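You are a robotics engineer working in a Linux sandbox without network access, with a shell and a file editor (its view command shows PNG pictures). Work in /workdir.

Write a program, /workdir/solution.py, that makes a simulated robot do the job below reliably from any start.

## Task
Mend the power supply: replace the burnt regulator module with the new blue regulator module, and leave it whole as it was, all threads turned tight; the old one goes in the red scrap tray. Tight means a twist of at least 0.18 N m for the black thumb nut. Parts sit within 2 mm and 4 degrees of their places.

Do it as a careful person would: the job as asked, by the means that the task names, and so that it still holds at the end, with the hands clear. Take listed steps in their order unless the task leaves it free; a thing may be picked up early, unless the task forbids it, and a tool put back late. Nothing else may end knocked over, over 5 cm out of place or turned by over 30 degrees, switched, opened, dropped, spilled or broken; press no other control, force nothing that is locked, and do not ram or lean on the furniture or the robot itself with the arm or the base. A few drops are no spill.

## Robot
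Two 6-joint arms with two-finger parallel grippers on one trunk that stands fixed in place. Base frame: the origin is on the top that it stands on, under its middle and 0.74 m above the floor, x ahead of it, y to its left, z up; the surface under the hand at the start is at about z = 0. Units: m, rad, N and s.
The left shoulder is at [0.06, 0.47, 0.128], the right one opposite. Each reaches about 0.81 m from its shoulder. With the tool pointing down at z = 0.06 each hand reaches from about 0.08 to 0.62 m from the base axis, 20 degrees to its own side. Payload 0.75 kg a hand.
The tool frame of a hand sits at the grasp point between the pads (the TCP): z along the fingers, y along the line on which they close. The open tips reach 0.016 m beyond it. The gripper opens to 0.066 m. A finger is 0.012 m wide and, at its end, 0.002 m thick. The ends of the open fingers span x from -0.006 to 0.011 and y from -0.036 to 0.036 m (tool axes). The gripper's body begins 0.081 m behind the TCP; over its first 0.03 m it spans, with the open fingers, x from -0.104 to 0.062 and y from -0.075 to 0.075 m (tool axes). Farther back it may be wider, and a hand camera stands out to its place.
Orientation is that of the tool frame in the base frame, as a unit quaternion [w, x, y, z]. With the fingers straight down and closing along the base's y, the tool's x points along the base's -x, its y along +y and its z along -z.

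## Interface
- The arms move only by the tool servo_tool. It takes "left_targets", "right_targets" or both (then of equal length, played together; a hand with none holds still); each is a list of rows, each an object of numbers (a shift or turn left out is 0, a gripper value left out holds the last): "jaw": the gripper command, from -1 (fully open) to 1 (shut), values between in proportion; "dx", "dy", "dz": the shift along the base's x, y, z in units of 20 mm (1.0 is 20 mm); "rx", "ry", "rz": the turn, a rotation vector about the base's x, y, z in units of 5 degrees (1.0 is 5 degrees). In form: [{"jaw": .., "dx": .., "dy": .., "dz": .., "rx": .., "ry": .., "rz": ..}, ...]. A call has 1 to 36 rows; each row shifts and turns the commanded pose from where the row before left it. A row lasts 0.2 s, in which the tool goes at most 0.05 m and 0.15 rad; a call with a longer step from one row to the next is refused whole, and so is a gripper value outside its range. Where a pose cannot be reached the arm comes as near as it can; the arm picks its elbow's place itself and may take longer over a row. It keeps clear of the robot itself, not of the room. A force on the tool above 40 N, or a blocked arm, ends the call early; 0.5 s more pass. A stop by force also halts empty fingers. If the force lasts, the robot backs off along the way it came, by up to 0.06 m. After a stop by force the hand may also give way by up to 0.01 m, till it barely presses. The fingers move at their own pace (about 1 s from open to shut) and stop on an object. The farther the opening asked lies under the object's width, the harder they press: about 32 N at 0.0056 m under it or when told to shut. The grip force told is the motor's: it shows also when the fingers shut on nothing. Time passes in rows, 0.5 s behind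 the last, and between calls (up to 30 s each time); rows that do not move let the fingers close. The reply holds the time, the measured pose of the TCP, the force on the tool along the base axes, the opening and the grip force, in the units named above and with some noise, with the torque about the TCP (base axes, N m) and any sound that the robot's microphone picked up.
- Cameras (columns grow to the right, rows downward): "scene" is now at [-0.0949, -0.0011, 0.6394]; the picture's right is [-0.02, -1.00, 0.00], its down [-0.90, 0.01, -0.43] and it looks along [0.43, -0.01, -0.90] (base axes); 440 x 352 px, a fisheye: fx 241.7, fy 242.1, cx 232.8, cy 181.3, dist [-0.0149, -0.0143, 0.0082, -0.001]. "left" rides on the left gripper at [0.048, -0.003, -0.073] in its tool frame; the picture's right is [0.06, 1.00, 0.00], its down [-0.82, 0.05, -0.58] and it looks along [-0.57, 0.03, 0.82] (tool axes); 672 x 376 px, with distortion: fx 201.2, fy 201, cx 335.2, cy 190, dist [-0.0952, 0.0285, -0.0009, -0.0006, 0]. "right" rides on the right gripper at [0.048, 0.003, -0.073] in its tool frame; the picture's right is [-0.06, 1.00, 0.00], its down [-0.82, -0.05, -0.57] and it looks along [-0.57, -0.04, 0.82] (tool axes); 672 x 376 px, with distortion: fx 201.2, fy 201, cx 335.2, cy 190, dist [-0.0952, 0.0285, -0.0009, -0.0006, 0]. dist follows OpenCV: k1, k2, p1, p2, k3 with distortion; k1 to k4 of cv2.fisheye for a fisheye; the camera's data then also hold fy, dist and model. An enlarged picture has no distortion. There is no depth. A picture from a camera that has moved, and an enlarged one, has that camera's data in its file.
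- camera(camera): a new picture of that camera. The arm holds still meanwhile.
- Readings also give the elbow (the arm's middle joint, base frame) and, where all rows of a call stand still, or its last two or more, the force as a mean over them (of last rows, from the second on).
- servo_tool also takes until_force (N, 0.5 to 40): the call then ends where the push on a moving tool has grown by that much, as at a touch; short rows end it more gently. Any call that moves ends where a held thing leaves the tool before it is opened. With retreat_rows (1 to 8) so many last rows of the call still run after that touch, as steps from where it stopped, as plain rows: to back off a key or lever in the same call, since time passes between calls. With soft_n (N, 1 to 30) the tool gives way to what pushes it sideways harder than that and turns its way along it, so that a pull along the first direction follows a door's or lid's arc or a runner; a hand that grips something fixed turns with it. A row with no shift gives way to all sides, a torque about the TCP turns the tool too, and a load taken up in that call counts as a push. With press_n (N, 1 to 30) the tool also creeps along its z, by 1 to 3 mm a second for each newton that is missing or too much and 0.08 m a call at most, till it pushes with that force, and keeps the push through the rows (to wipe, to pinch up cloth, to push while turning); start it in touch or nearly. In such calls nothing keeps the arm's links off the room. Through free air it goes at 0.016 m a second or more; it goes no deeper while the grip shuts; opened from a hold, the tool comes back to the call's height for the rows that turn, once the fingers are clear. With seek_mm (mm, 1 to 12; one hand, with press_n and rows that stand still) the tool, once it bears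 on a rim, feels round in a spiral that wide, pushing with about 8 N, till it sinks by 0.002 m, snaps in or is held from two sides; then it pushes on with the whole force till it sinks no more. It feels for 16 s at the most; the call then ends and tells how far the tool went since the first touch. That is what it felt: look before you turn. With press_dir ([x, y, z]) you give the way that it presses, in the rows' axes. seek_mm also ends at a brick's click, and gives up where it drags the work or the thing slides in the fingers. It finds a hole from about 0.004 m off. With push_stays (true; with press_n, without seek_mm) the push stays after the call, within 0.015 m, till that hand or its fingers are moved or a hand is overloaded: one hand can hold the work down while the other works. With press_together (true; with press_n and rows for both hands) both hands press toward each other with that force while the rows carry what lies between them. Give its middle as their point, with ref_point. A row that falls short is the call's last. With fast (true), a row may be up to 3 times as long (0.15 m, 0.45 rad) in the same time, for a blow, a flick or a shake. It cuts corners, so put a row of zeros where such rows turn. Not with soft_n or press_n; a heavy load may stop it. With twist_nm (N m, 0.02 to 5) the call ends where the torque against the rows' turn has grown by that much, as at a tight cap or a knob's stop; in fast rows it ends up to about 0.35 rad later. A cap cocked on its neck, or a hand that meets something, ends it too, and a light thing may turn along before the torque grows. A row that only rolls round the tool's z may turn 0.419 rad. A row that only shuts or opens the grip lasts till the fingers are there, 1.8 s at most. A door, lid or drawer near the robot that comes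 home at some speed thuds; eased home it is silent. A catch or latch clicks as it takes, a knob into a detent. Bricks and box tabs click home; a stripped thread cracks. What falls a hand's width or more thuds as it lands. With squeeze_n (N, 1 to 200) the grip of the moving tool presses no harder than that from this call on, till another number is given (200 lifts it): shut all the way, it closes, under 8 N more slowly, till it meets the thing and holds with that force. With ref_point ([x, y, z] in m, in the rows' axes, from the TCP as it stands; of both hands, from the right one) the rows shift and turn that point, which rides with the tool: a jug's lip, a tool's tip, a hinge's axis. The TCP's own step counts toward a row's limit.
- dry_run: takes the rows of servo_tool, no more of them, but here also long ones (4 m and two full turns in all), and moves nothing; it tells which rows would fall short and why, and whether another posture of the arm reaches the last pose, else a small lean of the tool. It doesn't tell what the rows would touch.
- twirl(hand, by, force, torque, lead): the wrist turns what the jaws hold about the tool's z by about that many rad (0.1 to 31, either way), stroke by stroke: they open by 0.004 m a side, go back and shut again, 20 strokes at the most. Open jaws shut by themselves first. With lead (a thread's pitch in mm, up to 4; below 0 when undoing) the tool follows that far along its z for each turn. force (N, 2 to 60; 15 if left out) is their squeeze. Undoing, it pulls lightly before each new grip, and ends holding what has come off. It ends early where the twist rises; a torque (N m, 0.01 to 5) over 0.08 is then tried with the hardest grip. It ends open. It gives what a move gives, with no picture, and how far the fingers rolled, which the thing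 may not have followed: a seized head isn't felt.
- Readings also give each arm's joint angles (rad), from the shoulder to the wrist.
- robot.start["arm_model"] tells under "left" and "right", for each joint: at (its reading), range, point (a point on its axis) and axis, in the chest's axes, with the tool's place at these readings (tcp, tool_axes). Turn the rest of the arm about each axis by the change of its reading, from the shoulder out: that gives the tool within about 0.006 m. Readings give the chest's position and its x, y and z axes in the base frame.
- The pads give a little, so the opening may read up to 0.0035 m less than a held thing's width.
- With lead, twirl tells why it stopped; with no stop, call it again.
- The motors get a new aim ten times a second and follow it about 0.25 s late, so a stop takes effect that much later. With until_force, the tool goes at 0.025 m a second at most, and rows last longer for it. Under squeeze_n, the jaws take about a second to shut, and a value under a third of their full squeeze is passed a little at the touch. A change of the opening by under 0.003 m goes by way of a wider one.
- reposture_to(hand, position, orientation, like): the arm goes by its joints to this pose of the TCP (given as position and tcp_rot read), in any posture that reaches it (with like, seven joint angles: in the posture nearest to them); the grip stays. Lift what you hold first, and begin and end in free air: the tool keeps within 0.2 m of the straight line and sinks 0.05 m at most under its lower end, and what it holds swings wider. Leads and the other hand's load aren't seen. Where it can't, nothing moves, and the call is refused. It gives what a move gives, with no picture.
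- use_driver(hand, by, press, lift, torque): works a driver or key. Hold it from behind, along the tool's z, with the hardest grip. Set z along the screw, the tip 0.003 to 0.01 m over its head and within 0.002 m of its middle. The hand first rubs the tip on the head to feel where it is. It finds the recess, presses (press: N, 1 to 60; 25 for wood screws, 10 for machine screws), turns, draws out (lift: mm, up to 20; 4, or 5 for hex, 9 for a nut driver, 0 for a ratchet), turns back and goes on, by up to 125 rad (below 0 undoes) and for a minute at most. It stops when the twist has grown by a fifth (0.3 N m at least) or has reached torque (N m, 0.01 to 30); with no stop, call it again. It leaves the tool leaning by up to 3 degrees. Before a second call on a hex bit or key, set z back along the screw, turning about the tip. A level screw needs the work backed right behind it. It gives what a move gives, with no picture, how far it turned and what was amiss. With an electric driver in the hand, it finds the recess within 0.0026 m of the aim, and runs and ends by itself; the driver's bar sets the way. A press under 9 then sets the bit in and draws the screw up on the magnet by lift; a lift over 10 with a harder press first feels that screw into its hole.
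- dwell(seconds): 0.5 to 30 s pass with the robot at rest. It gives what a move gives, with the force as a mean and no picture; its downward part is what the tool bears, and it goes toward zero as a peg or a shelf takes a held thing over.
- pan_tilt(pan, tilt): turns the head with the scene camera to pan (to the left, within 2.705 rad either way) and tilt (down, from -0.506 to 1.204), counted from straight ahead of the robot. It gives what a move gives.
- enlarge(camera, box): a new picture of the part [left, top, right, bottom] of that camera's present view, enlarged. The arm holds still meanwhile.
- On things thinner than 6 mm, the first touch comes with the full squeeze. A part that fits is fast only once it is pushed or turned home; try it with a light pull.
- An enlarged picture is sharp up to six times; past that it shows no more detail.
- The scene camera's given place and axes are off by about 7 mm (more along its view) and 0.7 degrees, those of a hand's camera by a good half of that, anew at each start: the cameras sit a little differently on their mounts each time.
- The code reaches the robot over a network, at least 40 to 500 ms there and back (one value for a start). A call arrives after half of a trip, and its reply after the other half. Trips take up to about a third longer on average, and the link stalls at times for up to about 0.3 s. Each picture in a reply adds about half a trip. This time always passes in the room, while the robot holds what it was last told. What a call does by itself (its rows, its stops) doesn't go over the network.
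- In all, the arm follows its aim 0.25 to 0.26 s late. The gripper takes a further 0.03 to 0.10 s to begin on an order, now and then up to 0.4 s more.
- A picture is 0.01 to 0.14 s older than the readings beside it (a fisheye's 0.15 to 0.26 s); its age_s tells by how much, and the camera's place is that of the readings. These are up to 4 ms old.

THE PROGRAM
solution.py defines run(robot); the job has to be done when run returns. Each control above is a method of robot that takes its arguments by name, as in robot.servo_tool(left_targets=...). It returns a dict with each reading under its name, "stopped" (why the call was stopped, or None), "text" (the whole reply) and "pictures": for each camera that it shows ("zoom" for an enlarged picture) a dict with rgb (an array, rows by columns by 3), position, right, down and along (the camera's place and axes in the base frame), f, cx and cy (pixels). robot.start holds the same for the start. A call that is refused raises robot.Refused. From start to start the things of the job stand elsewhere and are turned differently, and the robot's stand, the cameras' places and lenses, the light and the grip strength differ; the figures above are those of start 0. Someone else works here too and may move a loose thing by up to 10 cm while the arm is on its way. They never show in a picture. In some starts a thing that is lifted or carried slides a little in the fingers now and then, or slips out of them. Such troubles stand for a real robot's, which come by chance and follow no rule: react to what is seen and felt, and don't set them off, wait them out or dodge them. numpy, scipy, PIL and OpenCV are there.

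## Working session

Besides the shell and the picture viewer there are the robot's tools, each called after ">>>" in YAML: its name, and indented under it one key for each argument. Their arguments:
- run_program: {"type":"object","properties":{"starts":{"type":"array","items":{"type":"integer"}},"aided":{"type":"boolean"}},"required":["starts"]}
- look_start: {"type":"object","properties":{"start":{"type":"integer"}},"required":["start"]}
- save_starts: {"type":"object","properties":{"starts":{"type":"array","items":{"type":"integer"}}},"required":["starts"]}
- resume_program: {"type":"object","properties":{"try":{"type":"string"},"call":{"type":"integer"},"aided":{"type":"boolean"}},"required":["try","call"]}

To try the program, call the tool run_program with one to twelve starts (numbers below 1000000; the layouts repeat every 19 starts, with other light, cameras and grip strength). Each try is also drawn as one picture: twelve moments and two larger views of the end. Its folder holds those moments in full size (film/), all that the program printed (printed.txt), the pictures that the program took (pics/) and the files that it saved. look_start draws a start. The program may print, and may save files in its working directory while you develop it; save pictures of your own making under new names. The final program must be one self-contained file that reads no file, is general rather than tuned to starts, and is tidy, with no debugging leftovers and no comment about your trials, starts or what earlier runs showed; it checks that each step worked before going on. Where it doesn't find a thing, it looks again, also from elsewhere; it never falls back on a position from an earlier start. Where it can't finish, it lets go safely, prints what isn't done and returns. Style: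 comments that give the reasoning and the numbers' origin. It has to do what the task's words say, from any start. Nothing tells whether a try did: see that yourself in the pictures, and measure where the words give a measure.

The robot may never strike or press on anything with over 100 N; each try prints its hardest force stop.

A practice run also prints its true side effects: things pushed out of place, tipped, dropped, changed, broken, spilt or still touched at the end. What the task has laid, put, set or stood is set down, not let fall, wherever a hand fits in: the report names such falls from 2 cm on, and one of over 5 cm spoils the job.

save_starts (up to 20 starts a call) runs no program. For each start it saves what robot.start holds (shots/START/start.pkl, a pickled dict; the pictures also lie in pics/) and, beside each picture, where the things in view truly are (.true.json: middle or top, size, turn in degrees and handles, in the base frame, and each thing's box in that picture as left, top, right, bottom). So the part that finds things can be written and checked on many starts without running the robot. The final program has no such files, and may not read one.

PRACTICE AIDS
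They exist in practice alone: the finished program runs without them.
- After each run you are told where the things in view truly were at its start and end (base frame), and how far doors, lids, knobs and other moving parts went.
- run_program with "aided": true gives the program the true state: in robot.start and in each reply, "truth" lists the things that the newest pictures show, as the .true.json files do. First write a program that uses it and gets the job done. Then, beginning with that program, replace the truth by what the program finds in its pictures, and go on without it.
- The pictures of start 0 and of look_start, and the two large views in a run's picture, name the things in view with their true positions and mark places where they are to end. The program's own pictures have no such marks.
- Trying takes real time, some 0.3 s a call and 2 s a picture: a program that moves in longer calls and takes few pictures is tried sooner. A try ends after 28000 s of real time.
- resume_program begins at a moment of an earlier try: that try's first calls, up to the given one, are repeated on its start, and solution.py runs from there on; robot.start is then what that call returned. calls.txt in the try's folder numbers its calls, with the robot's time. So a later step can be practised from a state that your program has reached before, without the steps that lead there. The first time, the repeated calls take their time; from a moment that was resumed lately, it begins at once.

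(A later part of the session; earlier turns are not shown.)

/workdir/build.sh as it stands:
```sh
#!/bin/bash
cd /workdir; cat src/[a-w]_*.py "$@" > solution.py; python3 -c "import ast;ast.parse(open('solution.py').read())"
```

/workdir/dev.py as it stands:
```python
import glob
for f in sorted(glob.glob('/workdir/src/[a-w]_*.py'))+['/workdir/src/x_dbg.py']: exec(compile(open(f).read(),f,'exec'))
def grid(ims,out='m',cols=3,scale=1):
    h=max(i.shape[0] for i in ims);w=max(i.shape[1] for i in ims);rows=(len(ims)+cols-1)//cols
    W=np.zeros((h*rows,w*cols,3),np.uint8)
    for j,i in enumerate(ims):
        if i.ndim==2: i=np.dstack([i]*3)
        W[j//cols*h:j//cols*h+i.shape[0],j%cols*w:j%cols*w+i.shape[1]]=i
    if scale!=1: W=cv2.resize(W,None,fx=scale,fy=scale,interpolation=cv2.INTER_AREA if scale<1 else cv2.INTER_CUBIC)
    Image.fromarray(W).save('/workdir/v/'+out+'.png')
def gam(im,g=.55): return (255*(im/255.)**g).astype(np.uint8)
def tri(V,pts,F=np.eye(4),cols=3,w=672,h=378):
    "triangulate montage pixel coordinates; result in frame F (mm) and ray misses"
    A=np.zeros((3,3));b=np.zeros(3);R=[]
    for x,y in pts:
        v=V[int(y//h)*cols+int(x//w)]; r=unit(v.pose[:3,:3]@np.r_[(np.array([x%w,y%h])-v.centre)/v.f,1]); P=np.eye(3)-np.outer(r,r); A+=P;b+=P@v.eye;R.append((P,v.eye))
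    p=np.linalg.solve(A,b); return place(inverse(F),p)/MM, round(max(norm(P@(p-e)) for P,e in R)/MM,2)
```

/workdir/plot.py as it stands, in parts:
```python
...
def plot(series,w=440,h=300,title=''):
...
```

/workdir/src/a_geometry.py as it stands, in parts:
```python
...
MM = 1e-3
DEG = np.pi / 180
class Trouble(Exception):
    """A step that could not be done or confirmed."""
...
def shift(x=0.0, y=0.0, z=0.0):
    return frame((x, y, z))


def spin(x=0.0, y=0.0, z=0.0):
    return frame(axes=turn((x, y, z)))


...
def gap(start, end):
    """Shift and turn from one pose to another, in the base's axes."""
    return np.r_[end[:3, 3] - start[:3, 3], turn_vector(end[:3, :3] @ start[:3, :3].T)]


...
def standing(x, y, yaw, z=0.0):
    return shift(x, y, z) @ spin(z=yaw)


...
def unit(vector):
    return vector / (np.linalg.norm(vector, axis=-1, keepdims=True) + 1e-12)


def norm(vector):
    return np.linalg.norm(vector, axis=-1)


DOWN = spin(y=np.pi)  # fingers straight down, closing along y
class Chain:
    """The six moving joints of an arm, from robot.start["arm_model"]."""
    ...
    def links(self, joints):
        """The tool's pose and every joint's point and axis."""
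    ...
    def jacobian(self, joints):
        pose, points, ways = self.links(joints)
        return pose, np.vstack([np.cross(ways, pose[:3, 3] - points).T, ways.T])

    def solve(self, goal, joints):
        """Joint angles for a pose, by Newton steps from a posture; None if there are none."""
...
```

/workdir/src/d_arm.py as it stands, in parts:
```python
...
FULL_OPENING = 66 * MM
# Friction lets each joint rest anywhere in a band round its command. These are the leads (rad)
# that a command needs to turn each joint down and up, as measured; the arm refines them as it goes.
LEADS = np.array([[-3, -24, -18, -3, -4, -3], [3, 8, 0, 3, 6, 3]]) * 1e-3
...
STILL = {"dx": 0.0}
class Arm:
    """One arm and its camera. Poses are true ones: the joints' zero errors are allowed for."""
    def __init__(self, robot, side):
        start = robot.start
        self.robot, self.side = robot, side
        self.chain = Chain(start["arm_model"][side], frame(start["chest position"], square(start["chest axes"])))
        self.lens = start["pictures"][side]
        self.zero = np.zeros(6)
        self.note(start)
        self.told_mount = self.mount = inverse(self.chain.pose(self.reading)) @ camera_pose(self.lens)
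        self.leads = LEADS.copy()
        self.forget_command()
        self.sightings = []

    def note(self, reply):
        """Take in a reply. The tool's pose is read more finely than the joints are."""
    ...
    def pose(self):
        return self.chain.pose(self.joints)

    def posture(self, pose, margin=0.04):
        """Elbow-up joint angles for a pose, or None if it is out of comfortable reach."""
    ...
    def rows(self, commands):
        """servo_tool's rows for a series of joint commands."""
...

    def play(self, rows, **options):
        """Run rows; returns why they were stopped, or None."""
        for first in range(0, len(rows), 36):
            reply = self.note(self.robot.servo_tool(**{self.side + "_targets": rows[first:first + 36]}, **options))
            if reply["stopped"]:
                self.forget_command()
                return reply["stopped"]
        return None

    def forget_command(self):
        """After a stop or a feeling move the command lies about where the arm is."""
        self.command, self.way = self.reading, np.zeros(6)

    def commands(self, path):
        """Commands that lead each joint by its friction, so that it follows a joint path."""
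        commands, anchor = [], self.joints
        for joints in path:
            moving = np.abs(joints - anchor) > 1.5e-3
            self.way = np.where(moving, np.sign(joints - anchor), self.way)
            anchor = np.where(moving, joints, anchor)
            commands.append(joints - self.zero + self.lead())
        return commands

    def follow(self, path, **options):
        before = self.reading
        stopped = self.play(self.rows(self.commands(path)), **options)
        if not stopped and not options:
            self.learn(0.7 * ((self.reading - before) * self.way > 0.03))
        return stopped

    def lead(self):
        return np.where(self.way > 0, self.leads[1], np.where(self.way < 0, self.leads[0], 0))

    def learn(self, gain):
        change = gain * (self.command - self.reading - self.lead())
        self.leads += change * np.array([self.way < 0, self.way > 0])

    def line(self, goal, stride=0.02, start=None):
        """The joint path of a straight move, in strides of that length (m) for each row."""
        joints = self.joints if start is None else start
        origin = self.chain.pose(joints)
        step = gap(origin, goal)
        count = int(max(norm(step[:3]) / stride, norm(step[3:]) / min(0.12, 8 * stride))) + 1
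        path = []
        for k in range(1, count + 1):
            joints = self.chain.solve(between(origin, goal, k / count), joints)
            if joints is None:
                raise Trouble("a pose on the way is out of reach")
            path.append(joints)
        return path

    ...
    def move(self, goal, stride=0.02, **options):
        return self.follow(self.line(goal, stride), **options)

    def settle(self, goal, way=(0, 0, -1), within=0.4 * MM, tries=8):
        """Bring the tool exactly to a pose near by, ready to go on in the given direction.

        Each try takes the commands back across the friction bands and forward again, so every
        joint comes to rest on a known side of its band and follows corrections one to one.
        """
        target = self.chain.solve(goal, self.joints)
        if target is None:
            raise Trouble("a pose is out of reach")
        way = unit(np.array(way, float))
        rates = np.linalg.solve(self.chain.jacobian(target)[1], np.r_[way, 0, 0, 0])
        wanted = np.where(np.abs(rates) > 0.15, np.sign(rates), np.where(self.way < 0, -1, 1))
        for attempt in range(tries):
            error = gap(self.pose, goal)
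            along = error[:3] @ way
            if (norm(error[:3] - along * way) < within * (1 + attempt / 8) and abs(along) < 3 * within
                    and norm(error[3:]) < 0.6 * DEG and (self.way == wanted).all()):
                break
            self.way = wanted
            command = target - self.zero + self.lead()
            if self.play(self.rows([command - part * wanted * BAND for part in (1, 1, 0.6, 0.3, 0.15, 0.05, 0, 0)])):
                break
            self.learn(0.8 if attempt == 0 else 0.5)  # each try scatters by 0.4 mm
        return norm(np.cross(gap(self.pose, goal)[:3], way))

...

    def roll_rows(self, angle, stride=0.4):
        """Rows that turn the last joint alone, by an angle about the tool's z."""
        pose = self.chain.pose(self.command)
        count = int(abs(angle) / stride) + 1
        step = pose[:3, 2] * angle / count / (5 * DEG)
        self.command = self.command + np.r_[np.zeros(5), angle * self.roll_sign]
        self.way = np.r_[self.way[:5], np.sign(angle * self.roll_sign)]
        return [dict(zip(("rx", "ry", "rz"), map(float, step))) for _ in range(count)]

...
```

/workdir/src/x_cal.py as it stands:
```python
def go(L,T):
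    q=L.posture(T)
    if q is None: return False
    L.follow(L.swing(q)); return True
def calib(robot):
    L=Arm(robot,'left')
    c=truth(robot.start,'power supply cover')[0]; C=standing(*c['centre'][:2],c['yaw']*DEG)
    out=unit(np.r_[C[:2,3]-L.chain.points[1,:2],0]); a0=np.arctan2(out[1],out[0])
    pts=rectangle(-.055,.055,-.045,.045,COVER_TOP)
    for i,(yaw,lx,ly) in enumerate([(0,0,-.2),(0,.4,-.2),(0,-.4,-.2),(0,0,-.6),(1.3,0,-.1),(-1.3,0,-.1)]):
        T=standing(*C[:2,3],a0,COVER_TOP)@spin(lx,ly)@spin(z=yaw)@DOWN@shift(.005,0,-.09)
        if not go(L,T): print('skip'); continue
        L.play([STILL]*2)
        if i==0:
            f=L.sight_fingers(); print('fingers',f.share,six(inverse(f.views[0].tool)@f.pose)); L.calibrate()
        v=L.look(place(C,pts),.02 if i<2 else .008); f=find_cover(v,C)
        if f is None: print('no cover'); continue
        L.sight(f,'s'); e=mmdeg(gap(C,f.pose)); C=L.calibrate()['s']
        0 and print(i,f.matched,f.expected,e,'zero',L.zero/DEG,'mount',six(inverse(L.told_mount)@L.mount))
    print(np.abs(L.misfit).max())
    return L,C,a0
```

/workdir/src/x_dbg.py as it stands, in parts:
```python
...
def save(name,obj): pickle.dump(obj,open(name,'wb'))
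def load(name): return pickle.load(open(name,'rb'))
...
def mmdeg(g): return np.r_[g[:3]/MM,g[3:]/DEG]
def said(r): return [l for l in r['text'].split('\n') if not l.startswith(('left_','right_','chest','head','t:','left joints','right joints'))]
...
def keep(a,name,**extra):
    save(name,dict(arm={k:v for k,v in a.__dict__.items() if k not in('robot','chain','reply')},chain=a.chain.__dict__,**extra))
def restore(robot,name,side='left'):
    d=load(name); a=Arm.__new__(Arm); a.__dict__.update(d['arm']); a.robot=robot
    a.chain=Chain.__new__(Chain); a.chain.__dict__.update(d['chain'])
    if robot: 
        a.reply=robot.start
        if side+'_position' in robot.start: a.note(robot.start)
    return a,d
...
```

```bash
cd /workdir && cat plot.py; cat > t9.py <<'E'
from dev import *
D=load('runs/016_start8/id.pkl')
ims=[]
for j in range(6):
    im=np.full((400,600,3),255,np.uint8); s=[25,8,12,25,20,25][j]; o=[0,-8,-9,0,1,0][j]
    for g in range(-40,41,5): cv2.line(im,(int(300+(g-o)*s),0),(int(300+(g-o)*s),400),(220,220,220) if g else (0,0,0)); cv2.line(im,(0,200-g*20),(600,200-g*20),(220,220,220) if g else (0,0,0))
    for n,hold,q0,u,q1,q2,F in D:
        cv2.circle(im,(int(300+((u-q0)[j]*1e3-o)*s),int(200-(q2-q0)[j]*1e3*20)),4,[(255,0,0),(0,160,0),(0,0,255)][n],-1 if hold==3 else 1)
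    ims.append(im)
grid(ims)
print(np.abs([d[5]-d[4] for d in D]).mean(0)*1e3)
E
python3 t9.py
```

```text
import numpy as np, cv2
def plot(series,w=440,h=300,title=''):
    im=np.full((h,w,3),255,np.uint8); X=np.concatenate([s[0] for s in series]);Y=np.concatenate([s[1] for s in series])
    x0,x1,y0,y1=X.min(),X.max()+1e-9,Y.min(),Y.max()+1e-9
    cols=[(200,0,0),(0,0,200),(0,150,0),(200,120,0),(150,0,150),(0,150,150)]
    for k,(x,y) in enumerate(series):
        P=np.c_[35+(np.array(x)-x0)/(x1-x0)*(w-45),h-20-(np.array(y)-y0)/(y1-y0)*(h-40)].astype(np.int32)
        cv2.polylines(im,[P],False,cols[k%6],1,cv2.LINE_AA)
        for p in P: cv2.circle(im,tuple(map(int,p)),2,cols[k%6],-1)
    for t,p in[(title,(100,12)),(f'{y1:.3g}',(0,22)),(f'{y0:.3g}',(0,h-20)),(f'{x0:.3g}',(30,h-4)),(f'{x1:.3g}',(w-40,h-4))]: cv2.putText(im,t,p,0,.4,(0,0,0))
    return im
[1.22 0.75 3.84 5.16 4.9  1.68]
```

View /workdir/v/m.png

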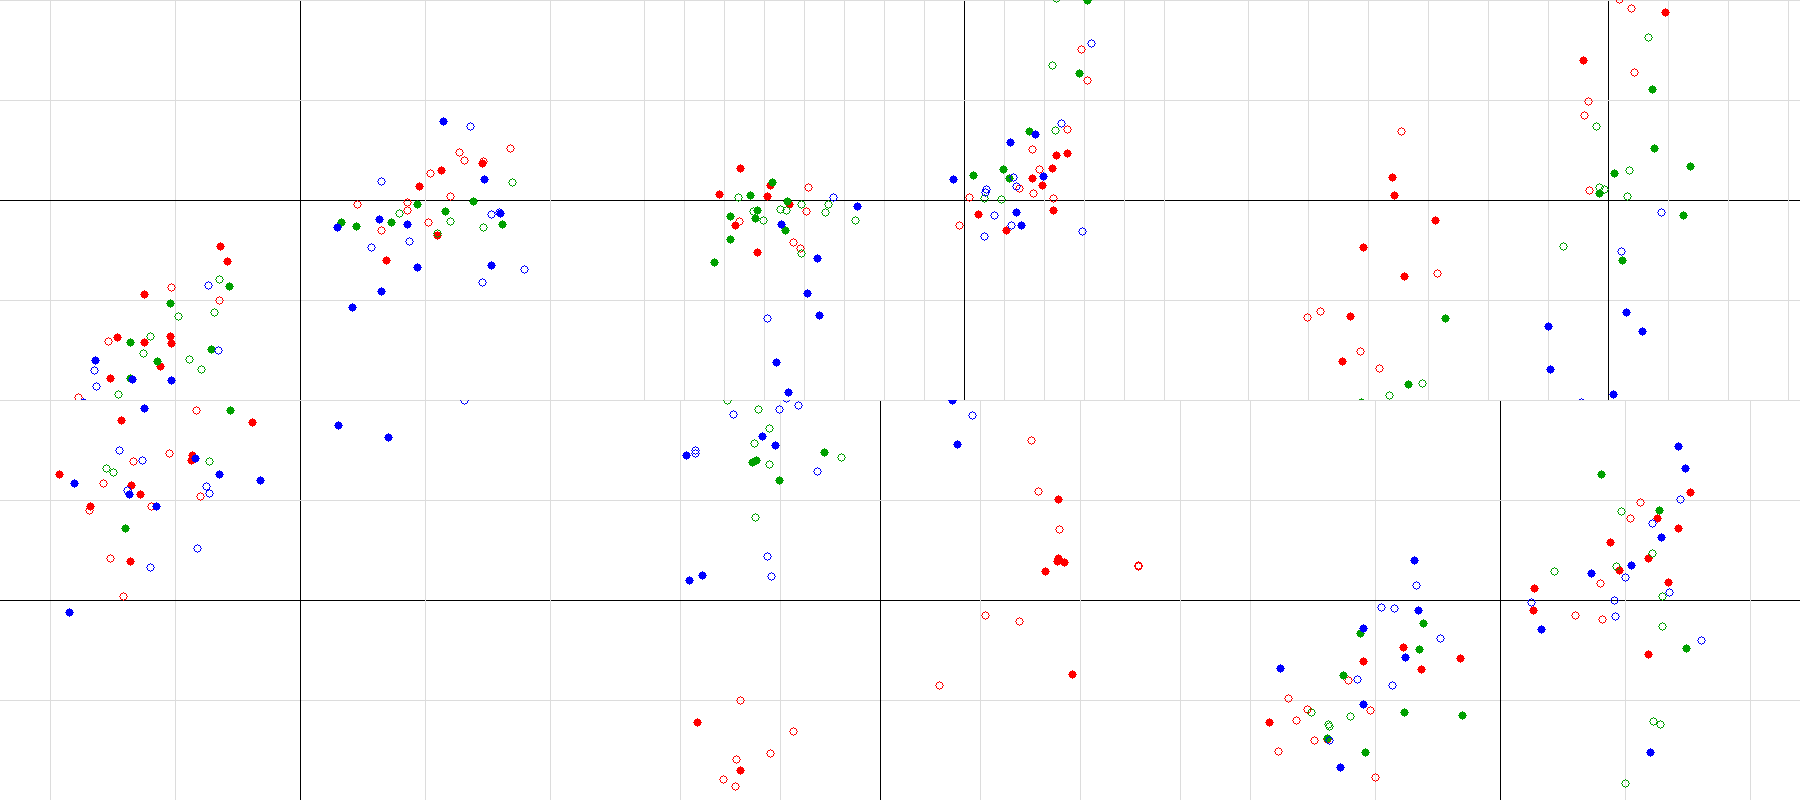

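```bash
cd /workdir && cat > t9.py <<'E'
from dev import *
from plot import plot
D=load('runs/016_start8/id.pkl'); L,_=restore(None,'runs/016_start8/a.pkl')
mid=np.array([0,-8,-9,0,1,0])*1e-3
k=np.arange(len(D)); ims=[]
for j in range(6):
    ims.append(plot([(k,[(d[3]-d[4])[j]*1e3 for d in D]),(k,[(d[4]+mid-d[5])[j]*1e3 for d in D])],600,300,'u-q %d'%j))
for j in range(6):
    tau=np.array([(L.chain.jacobian(d[4])[1].T@d[6])[j] for d in D]); x=np.array([(d[3]-d[4])[j]*1e3 for d in D])
    im=np.full((300,600,3),255,np.uint8)
    for d,a,b in zip(D,x,tau): cv2.circle(im,(int(20+(a-x.min())/np.ptp(x)*560),int(280-(b-tau.min())/np.ptp(tau)*260)),3,[(255,0,0),(0,160,0),(0,0,255)][d[0]],-1)
    cv2.putText(im,'x %.1f..%.1f tau %.2f..%.2f'%(x.min(),x.max(),tau.min(),tau.max()),(10,12),0,.5,(0,0,0)); ims.append(im)
grid(ims)
for d in D[::10]: print(d[2])
E
python3 t9.py
```

```text
[1.   0.55 0.99 0.01 1.59 0.01]
[ 0.98  0.57  1.04  0.12  1.56 -0.01]
[ 0.93  0.57  1.05  0.21  1.52 -0.05]
[ 0.9   0.2   1.65  0.41  0.8  -0.72]
[ 0.83  0.22  1.59  0.63  0.94 -0.82]
[ 0.79  0.22  1.55  0.8   1.1  -0.87]
[ 1.09 -0.17  1.96  0.01  1.34 -0.02]
[ 1.07 -0.21  1.83  0.12  1.44 -0.04]
[ 0.99 -0.27  1.68  0.2   1.57 -0.05]
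```

View /workdir/v/m.png

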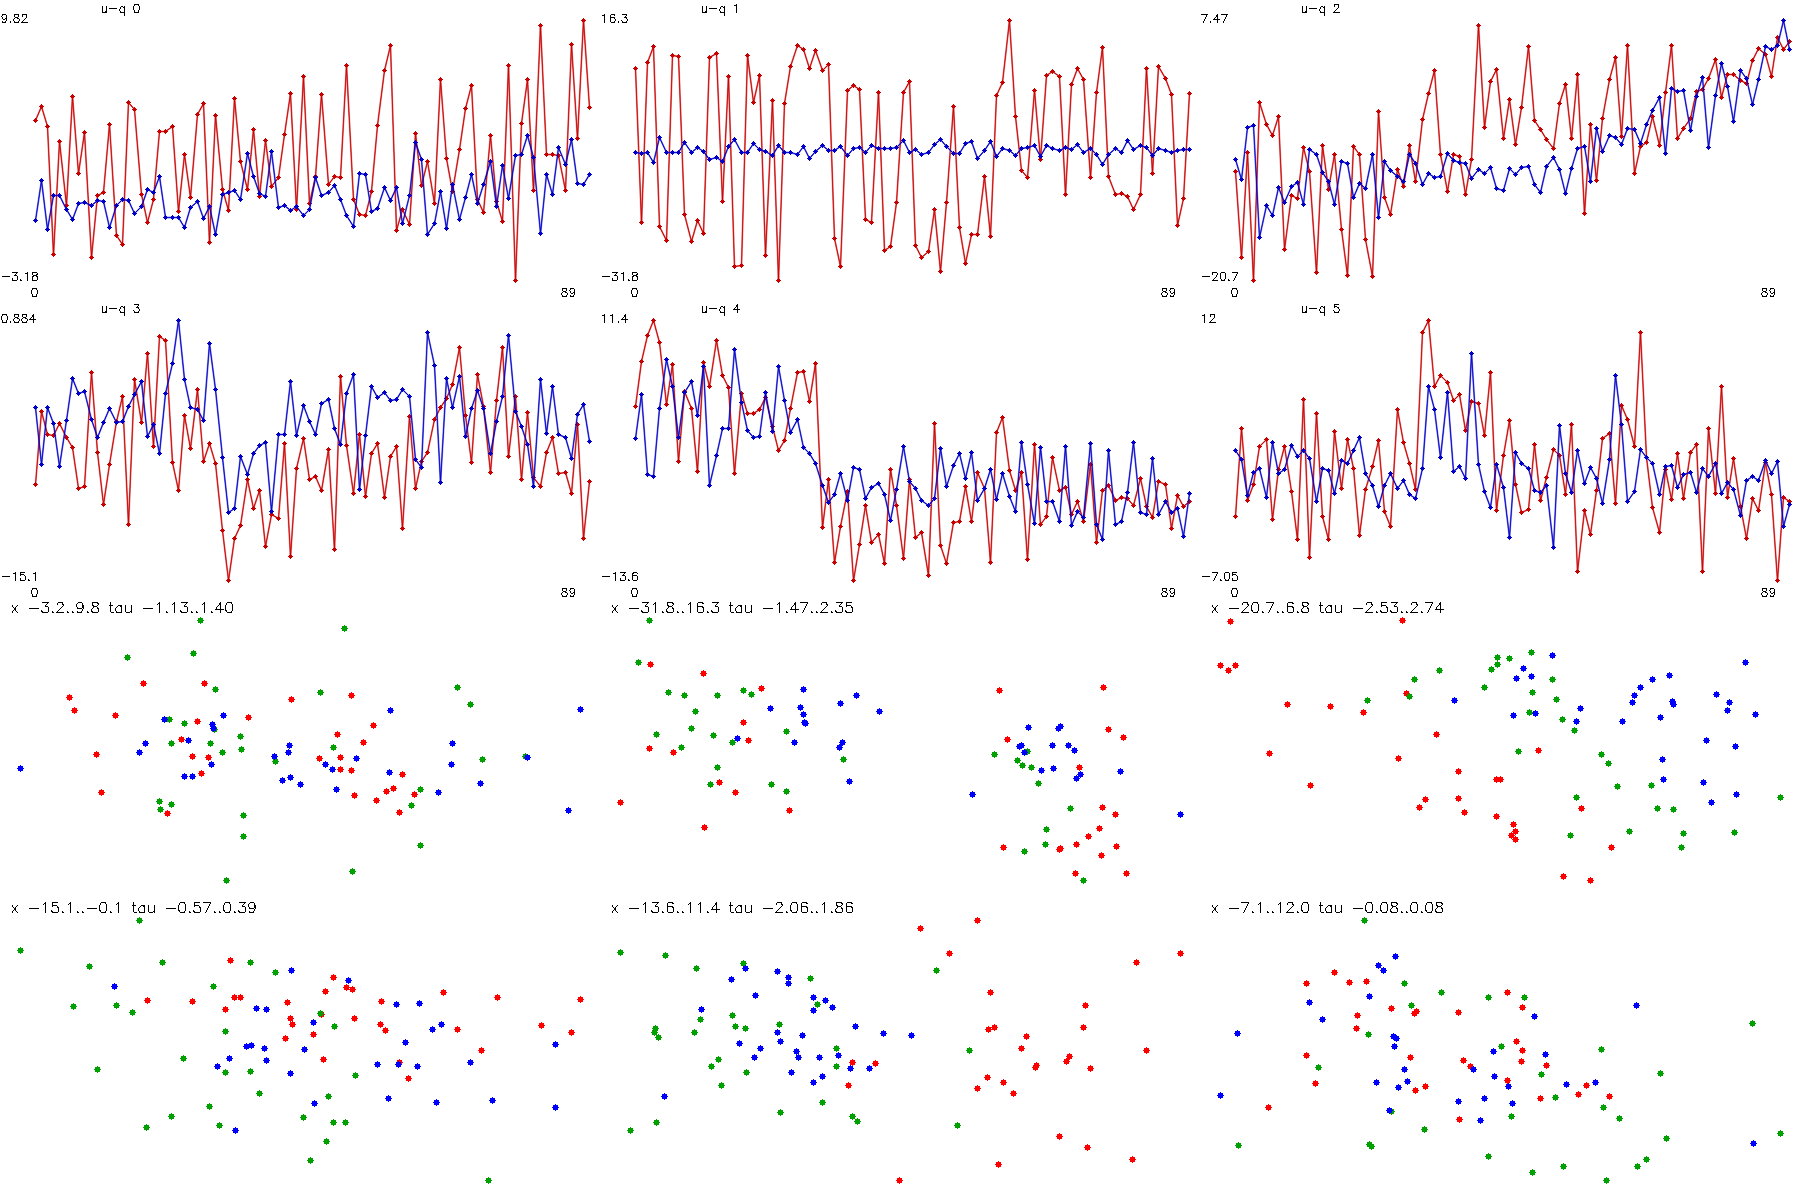

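```bash
cd /workdir && cat > src/x_e10.py <<'E'
def run(robot):
    L=Arm(robot,'left'); D=[]
    T=standing(.33,.04,-1.0,.17)@DOWN
    x,y,z,w=Rotation.from_matrix(T[:3,:3]).as_quat()
    r=L.note(robot.reposture_to(hand='left',position=list(map(float,T[:3,3])),orientation=[float(v) for v in(w,x,y,z)])); print(r['text'])
    L.command=u0=L.chain.solve(T,L.reading); print((u0-L.reading)*1e3)
    def rec(tag): D.append((tag,L.command,L.reading,np.array(L.reply['left_joint angles'])[Chain.MOVING],np.array(L.reply['left_position']),L.force,L.torque,L.reply['t']))
    for j,step in [(4,1.5),(3,1.5),(0,1),(2,2.5),(1,5)]:
        for dither in(0,1):
            L.play(L.rows([u0]))
            for k in list(range(1,11))+list(range(9,-11,-1))+[-8,-6,-4,-2,0]:
                u=u0.copy(); u[j]+=k*step*1e-3; d=np.zeros(6)
                if dither: d[1 if j!=1 else 5]=.009 if j!=1 else .03
                L.play(L.rows([u+d,u])+[STILL]); rec((j,dither))
    save('id.pkl',D)
    keep(L,'a.pkl')
E
./build.sh src/x_dbg.py src/x_cal.py src/x_e10.py
```

```text
(no output)
```

>>> run_program:
  starts: [8]

```text
start 8: the program ran to its end; ended at 474 s after 361 calls; force stops 0; side effects: none; picture: runs/017_start8/film.png
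truly, at the start (base frame, m): power supply chassis middle [0.324, 0.06, 0.042], turned -80.0 degrees; power supply cover middle [0.324, 0.06, 0.053], turned -80.0 degrees; blue regulator module middle [0.199, 0.243, 0.01], turned -176.0 degrees; black thumb nut middle [0.314, 0.117, 0.079], turned -80.0 degrees; black thumb nut middle [0.333, 0.003, 0.079], turned -80.0 degrees; red scrap tray top [0.4, 0.259, 0.004], turned 128.0 degrees; holding bar middle [0.34, -0.423, 0.018], turned -90.0 degrees; pink bar rest middle [0.34, -0.423, 0.007], turned -90.0 degrees; red scrap tray middle [0.4, 0.259, 0.014], turned -52.0 degrees; pink module holder middle [0.285, 0.265, 0.011], turned -90.0 degrees; computer leaflet middle [0.614, -0.298, 0.133], turned -90.0 degrees; power supply leaflet middle [0.638, 0.165, 0.133], turned -99.0 degrees; green blade fuse middle [0.452, -0.172, 0.024], turned -90.0 degrees; program card middle [0.394, -0.127, 0.044], turned -90.0 degrees; sound card middle [0.362, -0.127, 0.044], turned -90.0 degrees; processor card middle [0.33, -0.127, 0.044], turned -90.0 degrees
truly, at the end (base frame, m): power supply chassis middle [0.324, 0.06, 0.042], turned -80.0 degrees; power supply cover middle [0.324, 0.06, 0.053], turned -80.0 degrees; blue regulator module middle [0.199, 0.243, 0.01], turned -176.0 degrees; black thumb nut middle [0.314, 0.117, 0.079], turned -80.0 degrees; black thumb nut middle [0.333, 0.003, 0.079], turned -80.0 degrees; red scrap tray top [0.4, 0.259, 0.004], turned 128.0 degrees; holding bar middle [0.34, -0.423, 0.018], turned -90.0 degrees; processor card middle [0.33, -0.127, 0.044], turned -90.0 degrees; sound card middle [0.362, -0.127, 0.044], turned -90.0 degrees; serial card middle [0.298, -0.127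, 0.044], turned -90.0 degrees; spacer sleeve middle [0.452, -0.078, 0.046], turned 90.0 degrees; program card middle [0.394, -0.127, 0.044], turned -90.0 degrees; video card middle [0.266, -0.127, 0.044], turned -90.0 degrees; pink bar rest middle [0.34, -0.423, 0.007], turned -90.0 degrees; memory card middle [0.234, -0.127, 0.044], turned -90.0 degrees; pink card holder middle [0.315, -0.127, 0.018], turned -90.0 degrees
t: 1.4
left_position: [0.3302, 0.044, 0.1635]
left_tcp_rot: [-0.01, 0.476, 0.879, 0.005]
left_wrist_force: [-5.1, 8.1, -2.1]
left_wrist_torque: [0.21, 0.02, -0.01]
left_gripper_width: 0.066
left_grasp_force: 0.1
left_joint angles: [1.005, 0.557, 0.0, 0.974, 0.002, 1.635, 0.01]
left_elbow: [0.1716, 0.2943, 0.3532]
right_position: [0.396, -0.4697, 0.2049]
right_tcp_rot: [-0.004, 0.001, 1.0, 0.0]
right_wrist_force: [0.7, -0.1, 0.7]
right_wrist_torque: [0.02, 0.04, 0.01]
right_gripper_width: 0.0662
right_grasp_force: 0.1
right_joint angles: [0.002, -0.068, 0.0, 1.728, 0.0, 1.491, 0.003]
right_elbow: [0.1001, -0.4698, 0.4323]
chest position: [-0.0001, -0.0002, 0.1279]
chest axes: [[1.0, 0.0, 0.0], [0.0, 1.0, 0.0], [0.0, 0.0, 1.0]]
head pan, tilt: [-0.052, 0.784]
[  4.95  -4.04 -15.02  -1.01  -3.29  -2.47]
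```

```bash
cd /workdir && cat > t9.py <<'E'
from dev import *
from plot import plot
D=load('runs/017_start8/id.pkl'); L,_=restore(None,'runs/017_start8/a.pkl')
ims=[];u0=D[-1][1]
for dither in(0,1):
  for j in (4,3,0,2,1):
    S=[d for d in D if d[0]==(j,dither)]
    x=np.array([(d[1]-u0)[j]*1e3 for d in S])
    ims.append(plot([(x,np.array([(d[2]-u0)[j]*1e3 for d in S]))]+[(x,np.array([(d[2]-S[0][2])[i]*1e3 for d in S])) for i in range(5) if i!=j],400,400,'joint %d dither %d'%(j,dither)))
grid(ims,cols=5)
E
python3 t9.py
```

```text
(no output)
```

View /workdir/v/m.png

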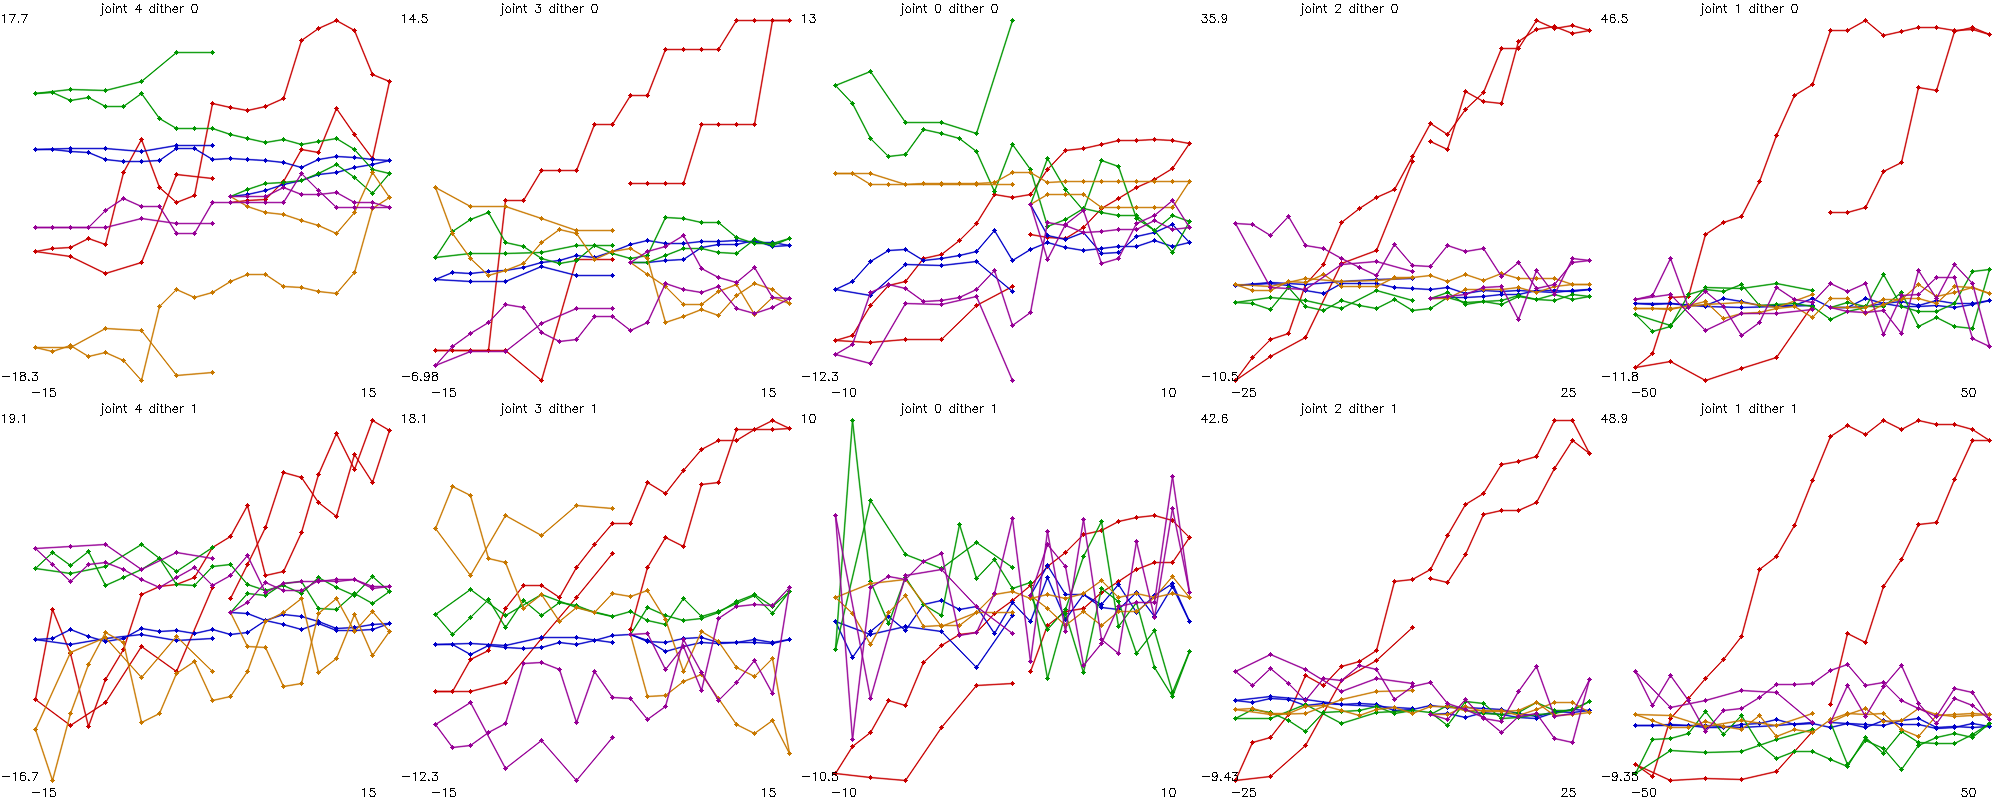

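```bash
cd /workdir && cat > t9.py <<'E'
from dev import *
D=load('runs/017_start8/id.pkl'); L,_=restore(None,'runs/017_start8/a.pkl')
u0=D[-1][1]
np.set_printoptions(precision=1)
print('fine-coarse',np.std([d[2]-d[3] for d in D],axis=0)*1e3,np.mean([d[2]-d[3] for d in D],axis=0)*1e3)
for tag in[(4,0),(4,1)]:
  for d in [d for d in D if d[0]==tag][:24]:
    print((d[1]-u0)[4]*1e3 //.1*.1,(d[3]-u0)*1e3,mmdeg(gap(L.chain.pose(d[1]),L.chain.pose(d[2])))*[1,1,1,17.45,17.45,17.45],d[5],d[6]*10)
E
python3 t9.py
```

```text
fine-coarse [0.7 1.  1.6 0.9 1.6 1.1] [-0.6 -0.3  0.2  0.1  0.2 -0.4]
1.5 [-4.7  5.9 11.9  1.9 -1.2  1.1] [ 0.6  2.3 -6.7 13.4  9.4  5.6] [-2.5  5.3  0.2] [1.5 0.4 0.3]
2.9000000000000004 [-2.7  6.9 11.9  1.9 -1.2  1.1] [ 0.7  1.9 -6.8 12.2  8.6  5.6] [-2.6  4.7 -0.3] [1.2 0.5 0.3]
4.4 [-2.7  6.9 11.9  1.9 -1.2  1.1] [ 0.8  1.4 -6.9 10.9  7.8  5.6] [-0.2  0.8  0.5] [1.2 0.4 0.2]
6.0 [-2.7  6.9 11.9  1.9 -1.2  0.1] [ 0.3  1.2 -6.9 10.6  8.8  1.2] [-1.8  4.1 -0.6] [-1.6 -0.5  0.3]
7.5 [-2.7  6.9 10.9  1.9  2.8  0.1] [ 0.2  1.3 -6.8 12.   8.8  1.2] [-2.7  4.9 -1.7] [-1.1 -0.4 -0.1]
8.9 [-0.7  6.9 10.9  1.9  3.8  1.1] [ 0.2  0.8 -7.  10.7  8.   1.2] [ 0.5 -1.2  1.4] [ 0.   0.8 -0.3]
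10.4 [-0.7  6.9 10.9  1.9  5.8  1.1] [-0.2  1.  -7.2 13.2  9.7  2.9] [-2.   6.  -0.8] [-1.1 -0.1  0.1]
12.0 [-0.7  8.9 10.9  1.9  5.8  1.1] [-0.   0.7 -7.2 10.9  7.2  2.9] [-1.8  2.5 -0.2] [-0.5  0.1  0.1]
13.5 [-0.7  8.9 11.9  1.9  5.8  1.1] [-0.2  0.6 -7.6  9.7  6.4  2.9] [ 2.3 -2.8  3.1] [0.6 1.  0.1]
14.9 [-0.7  8.9 11.9  1.9 10.8  1.1] [-0.6  1.2 -7.8 14.8  8.9  1.1] [-3.2  5.7 -1.6] [-1.1 -0.7 -0.2]
13.5 [-0.7  8.9 10.9  1.9 10.8  1.1] [-0.8  1.3 -7.7 16.   9.7  1.1] [-3.3  4.5 -2.3] [-1.1  0.  -0.1]
12.0 [-0.7 10.9  6.9 -0.1 14.8  1.1] [-0.8  1.2 -6.8 17.3 10.5  1.1] [-5.3  9.3 -2.3] [-1.5 -0.5  0.2]
10.4 [-0.7 10.9  4.9 -0.1 16.8  1.1] [-0.9  1.2 -6.7 18.6 11.3  1.1] [-3.9  9.3 -3.5] [-1.2 -0.2  0. ]
8.9 [ 1.3 10.9  3.9  1.9 16.8  1.1] [-1.1  1.3 -6.6 18.1 13.1  0.2] [-3.5  5.9 -1.9] [ 0.3 -0.4  0.1]
7.5 [ 1.3 10.9  3.9  1.9 16.8  1.1] [-1.2  1.4 -6.6 17.6 14.8  1.2] [-3.2  5.5 -0.9] [ 0.6 -0.5  0.2]
6.0 [ 1.3 11.9  3.9 -0.1  9.8  1.1] [-0.5  0.9 -6.9 16.  10.4  1.1] [ 0.6 -1.9  1.6] [0.5 0.9 0.2]
4.4 [ 1.3 11.9  3.9 -0.1  9.8  1.1] [-0.7  1.1 -7.1 17.3 11.2  0.2] [-0.4  2.5  0.5] [0.7 0.8 0.2]
2.9000000000000004 [ 1.3 11.9  3.9 -0.1  9.8  1.1] [-0.9  1.3 -7.3 18.5 12.   0.2] [-0.5  1.5  0.9] [ 0.2  0.8 -0.3]
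1.5 [ 1.3 11.9  3.9 -0.1  9.8  1.1] [-1.   1.4 -7.3 19.8 12.8  0.2] [-4.2  6.5 -2.3] [ 0.1  0.1 -0.4]
0.0 [ 1.3 11.9  1.9 -0.1  9.8  1.1] [-1.1  1.6 -7.3 21.1 13.6  0.2] [-4.2  5.3 -2.3] [-0.2  0.4 -0.1]
-1.6 [ 1.3 13.9  1.9 -0.1  0.8  1.1] [-0.2  0.3 -7.2 15.8  6.5 -1.6] [ 2.2 -3.8  2.7] [1.6 0.4 0.1]
-3.0 [ 1.3 13.9  3.9 -0.1  0.8  1.1] [-0.3  0.5 -7.4 17.1  7.3 -1.6] [-3.8  4.5 -1.4] [ 0.3 -0.4  0. ]
-4.5 [ 1.3 13.9  1.9 -0.1  0.8  1.1] [-0.4  0.8 -7.4 17.5 10.8 -1.6] [-4.8  7.3 -1.6] [-1.  -1.1  0. ]
-6.1000000000000005 [ 1.3 15.9 -3.1 -0.1  3.8  1.1] [-0.2  0.6 -6.5 18.8 11.6 -1.6] [-4.9  8.6 -4. ] [-1.3 -1.2 -0.1]
1.5 [ 1.3 18.9  3.9 -2.1  2.8  1.1] [ -0.3   0.1 -10.5  20.6  10.    1.1] [-4.   7.7 -3.9] [-1.  -0.7 -0.1]
2.9000000000000004 [ 1.3 18.9  3.9 -2.1  3.8  1.1] [ -0.3  -0.2 -10.4  20.3  11.    0.2] [-1.8  2.6 -1.6] [-0.9 -1.4  0.3]
4.4 [ 1.3 18.9  1.9 -0.1  7.8  1.1] [ -0.5   0.1 -10.3  20.9  13.7   1.1] [-2.9  3.7 -1. ] [ 0.1 -0.4  0.1]
6.0 [ 1.3 18.9  1.9 -0.1 10.8  1.1] [-0.7  0.1 -9.7 22.4 13.7  0.2] [-5.4  7.2 -3.2] [-1.1 -1.2  0.1]
7.5 [ 1.3 18.9  1.9 -0.1 10.8  1.1] [-0.4 -0.2 -9.9 21.1 12.9  0.2] [-1.8  1.9 -0.8] [-0.4 -0.9  0.2]
8.9 [ 1.3 18.9  1.9  1.9 12.8  1.1] [ -0.6   0.4 -10.6  20.8  13.9   0.2] [-3.3  5.1 -1.5] [-0.8 -1.6  0. ]
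10.4 [ 1.3 18.9  3.9 -0.1 12.8  1.1] [ -0.2   0.3 -11.   19.5  13.1   0.2] [ 0.9 -1.3  1. ] [0.6 1.  0. ]
12.0 [ 1.3 18.9  3.9 -0.1 14.8  1.1] [ -0.4   0.5 -10.8  22.   14.8   0.2] [-1.7  2.9 -1.2] [-0.8 -1.3  0.3]
13.5 [ 1.3 18.9  3.9 -0.1 12.8  1.1] [ -0.2   0.1 -10.9  19.7  12.3   0.2] [ 1.5 -1.1  0.1] [-0.5 -1.1 -0.2]
14.9 [ 1.3 18.9  3.9  1.9 16.8  1.1] [ -0.4   0.4 -10.9  22.1  14.    0.2] [-0.8  2.9 -1.4] [-0.8 -1.4  0.1]
13.5 [ 1.3 18.9  3.9 -0.1 16.8  1.1] [ -0.2   0.5 -10.9  23.4  14.8   0.2] [-3.2  4.4 -2.8] [-1.1 -0.3 -0.4]
12.0 [ 1.3 20.9  3.9 -0.1 14.8  1.1] [ -0.3   0.6 -11.2  22.   14.8   0.2] [-3.1  6.9 -2.8] [-1.9 -0.4 -0.1]
10.4 [ 1.3 20.9 -0.1 -0.1 16.8  1.1] [ -0.4   0.7 -10.3  23.2  15.6   0.2] [-4.4  7.6 -3.5] [-1.3 -0.2 -0.4]
8.9 [ 1.3 20.9 -0.1 -0.1 12.8  1.1] [ -0.2  -0.1 -10.4  20.8  13.9   0.2] [ 1.7 -3.7  1.5] [1.3 0.8 0.3]
7.5 [ 1.3 20.9  4.9 -0.1  9.8  1.1] [ -0.3   0.5 -11.8  22.1  14.7   0.2] [-3.5  5.  -3.1] [-1.  -1.4  0.1]
6.0 [ 1.3 20.9  3.9 -0.1  3.8  1.1] [ -0.1  -0.2 -11.8  19.7  12.9   0.2] [ 1.  -3.2  1.7] [1.2 0.6 0.2]
4.4 [ 1.3 20.9  1.9  1.9  3.8  1.1] [ -0.1  -0.2 -11.3  20.   12.    0.2] [ 1.9 -4.1  2.3] [ 1.6  0.1 -0.3]
2.9000000000000004 [ 1.3 20.9 -2.1  1.9  9.8  1.1] [ -0.6   0.4 -10.1  21.4  17.2   0.2] [-3.9  7.4 -3. ] [-0.6 -1.1  0.2]
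1.5 [ 1.3 20.9 -2.1 -0.1  3.8  1.1] [  0.3  -0.1 -10.4  20.8  14.5  -1.6] [ 0.8 -1.   0.6] [ 0.9  0.9 -0.1]
0.0 [ 1.3 20.9 -2.1 -0.1  3.8  1.1] [  0.2  -0.1 -10.2  21.1  13.5   1.1] [ 1.6 -2.4  1.6] [ 1.2  0.2 -0.2]
-1.6 [ 1.3 20.9 -2.1  1.9  3.8  1.1] [ -0.2   0.3 -10.4  20.6  15.3   1.1] [-4.5  6.9 -2.7] [-1.1 -1.3 -0.5]
-3.0 [-0.7 20.9 -2.1  1.9  3.8  1.1] [ -0.1   0.2 -10.1  20.9  14.3   1.1] [-3.6  6.3 -1.5] [-0.9 -1.1  0.1]
-4.5 [-0.7 22.9 -3.1 -0.1  0.8  1.1] [  0.4  -0.1 -10.2  21.2  13.4   1.1] [-0.9  1.9  0. ] [ 0.1  0.9 -0.1]
-6.1000000000000005 [-0.7 22.9 -7.1 -0.1  0.8  1.1] [ 0.2 -0.3 -9.4 19.8 13.4  1.1] [ 0.  -2.   0.6] [1.  0.1 0.1]
```

```bash
cd /workdir
python3 - <<'E'
s=open('src/d_arm.py').read()
a=s.index("# Friction lets"); b=s.index("STILL =")
s=s[:a]+'''# Friction lets each joint rest anywhere in a band round its command: the measured half widths (rad).
BAND = np.array([2, 16, 3, 2, 3, 2]) * 1e-3
'''+s[b:]
s=s.replace("        self.leads = LEADS.copy()\n        self.forget_command()\n","        self.bias = np.zeros(6)\n        self.forget_command()\n")
a=s.index("    def play("); b=s.index("    def line(")
s=s[:a]+'''    def play(self, rows, **options):
        """Run rows; returns why they were stopped, or None."""
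        for first in range(0, len(rows), 36):
            reply = self.note(self.robot.servo_tool(**{self.side + "_targets": rows[first:first + 36]}, **options))
            if reply["stopped"]:
                self.forget_command()
                return reply["stopped"]
        return None

    def forget_command(self):
        """After a stop the command lies about where the arm is."""
        self.command, self.way, self.anchored = self.reading, np.zeros(6), False

    def anchor(self):
        """Rows are steps from the last command; this move on the spot makes that command known."""
        self.command, self.way = self.reading + self.sag(self.joints) + self.bias, np.zeros(6)
        pose = self.chain.pose(self.command)
        x, y, z, w = Rotation.from_matrix(pose[:3, :3]).as_quat().tolist()
        like = np.insert(self.command, 2, 0).tolist()
        self.note(self.robot.reposture_to(hand=self.side, position=pose[:3, 3].tolist(), orientation=[w, x, y, z], like=like))
        self.anchored = True

    def sag(self, joints):
        """What the commands need to carry the arm's own weight."""
        _, points, ways = self.chain.links(joints)
        return SAG * np.cross(ways, points[4] - points)[:, 2]

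    def commands(self, path):
        """Commands that lead each joint by its sag and friction, so that it follows a joint path."""
        commands, turned_at = [], self.joints
        for joints in path:
            moving = np.abs(joints - turned_at) > 2e-3
            self.way = np.where(moving, np.sign(joints - turned_at), self.way)
            turned_at = np.where(moving, joints, turned_at)
            commands.append(joints - self.zero + self.sag(joints) + self.bias + self.way * BAND)
        return commands

    def follow(self, path, free=True, **options):
        """Follow a joint path. In free air, what the arm falls short by is allowed for from then on."""
        before = self.joints
        stopped = self.play(self.rows(self.commands(path)) + [STILL], **options)
        if free and not stopped:
            self.bias += 0.7 * (path[-1] - self.joints) * ((np.abs(self.joints - before) > 3e-3) | (BAND < 0.01))
        return stopped

'''+s[b:]
a=s.index("    def settle("); b=s.index("    def roll_rows(")
s=s[:a]+'''    def trim(self, goal, way=(0, 0, -1), within=0.3 * MM, tries=14):
        """Nudge the tool sideways onto the line through a pose near by. Returns what is left (m).

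        The shoulder, whose friction is by far the greatest, stays where it is. Its command
        twitches inside its band, for the robot ignores steps under 1.5 mm.
        """
        way = unit(np.array(way, float))
        weights = np.zeros((6, 6))
        weights[:3, :3], weights[3:, 3:] = np.eye(3) - 0.85 * np.outer(way, way), 0.04 * np.eye(3)
        for attempt in range(tries + 1):
            pose, jacobian = self.chain.jacobian(self.joints)
            error = gap(pose, goal)
            error[:3] -= way * (error[:3] @ way)
            if attempt == tries or norm(error[:3]) < within * (1 + attempt / tries) and norm(error[3:]) < 0.7 * DEG:
                return norm(error[:3])
            step = np.insert(np.linalg.lstsq(weights @ np.delete(jacobian, 1, 1), weights @ error)[0], 1, 0)
            turning = np.where(np.abs(step) > 7e-4, np.sign(step), self.way)
            command = self.command + GAIN * step + PART * (turning - self.way) * BAND
            self.bias += GAIN * step * 0.5
            self.way = turning
            twitch = np.array([0, -0.009 * (self.way[1] or 1), 0, 0, 0, 0])
            if self.play(self.rows([command + twitch, command]) + [STILL]):
                raise Trouble("the hand was stopped")

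    def relax(self):
        """Rows that put the shoulder's command in the middle of its band, so that it does not creep."""
        rows = self.rows([self.command - self.way * BAND * (0, 1, 0, 0, 0, 0)])
        self.way = self.way * (1, 0, 1, 1, 1, 1)
        return rows

'''+s[b:]
s=s.replace("STILL =","SAG = np.array([0, 0.04, 0.04, 0, 0, 0])\nGAIN, PART = .7, .5\nSTILL =")
open('src/d_arm.py','w').write(s)
E
cat > src/x_e10.py <<'E'
def run(robot):
    global GAIN,PART
    L=Arm(robot,'left'); D=[];E=[]; rng=np.random.default_rng(1)
    print(L.reading); L.anchor(); print(L.reading,L.reply['t'],said(L.reply))
    R=Arm(robot,'right'); R.anchor(); go(R,standing(.35,-.45,0,.25)@DOWN); L.note(R.reply)
    for k in range(24):
        while 1:
            T=standing(rng.uniform(.15,.42),rng.uniform(.02,.25),rng.uniform(-1.6,0),.15)@spin(y=-.6*(k%3==2))@DOWN
            q=L.posture(shift(z=.05)@T)
            if q is not None and L.posture(T) is not None and L.chain.links(q)[1][2,1]<.49: break
        GAIN,PART=[(.7,.5),(1,0),(.5,.8),(.7,0)][k%4]
        e=[]
        go(L,shift(z=.05)@T); e.append(gap(shift(z=.05)@T,L.pose)); D.append((L.command,L.reading,L.way))
        for z in(.025,.012):
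            L.move(shift(z=z)@T,.006); e.append(gap(shift(z=z)@T,L.pose)); D.append((L.command,L.reading,L.way))
        t=L.reply['t']; L.trim(shift(z=z)@T); n=(L.reply['t']-t)/1.25; e.append(gap(shift(z=z)@T,L.pose))
        for z in(.006,0):
            L.move(shift(z=z)@T,.002); e.append(gap(shift(z=z)@T,L.pose))
        L.play(L.relax()); L.note(robot.dwell(seconds=10)); e.append(gap(T,L.pose))
        L.move(shift(z=.03)@T,.006); e.append(gap(shift(z=.03)@T,L.pose)); D.append((L.command,L.reading,L.way))
        E.append((k,n,np.array(e)))
    save('id.pkl',(D,E))
    keep(L,'a.pkl')
E
./build.sh src/x_dbg.py src/x_cal.py src/x_e10.py
cat > t9.py <<'E'
from dev import *
import sys
for run in sys.argv[1:]:
  D,E=load(run+'/id.pkl'); L,_=restore(None,run+'/a.pkl')
  np.set_printoptions(precision=1)
  e=np.array([x[2] for x in E])/MM
  print('lat rms',np.sqrt((norm(e[:,:,:2])**2).mean(0)),'max',norm(e[:,:,:2]).max(0)); print('z mean',e[:,:,2].mean(0),'sd',e[:,:,2].std(0)); print('rot rms',np.sqrt((norm(e[:,:,3:])**2).mean(0))/17.45)
  for g in range(4): print(g,np.array([x[1] for x in E[g::4]]),norm(e[g::4,3,:2]),norm(e[g::4,5,:2]))
  for j in range(6):
    A=[];b=[]
    for u,q,w in D:
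        _,P,W=L.chain.links(q); A.append([w[j],np.cross(W,P[4]-P)[j,2] if j<3 else np.cross(W,L.chain.pose(q)[:3,3]-P)[j,2],1]); b.append((u-q)[j]*1e3)
    A=np.array(A);x=np.linalg.lstsq(A,b,rcond=1e-3)[0]; print(j,x,np.std(A@x-b))
E
```

```text
(no output)
```

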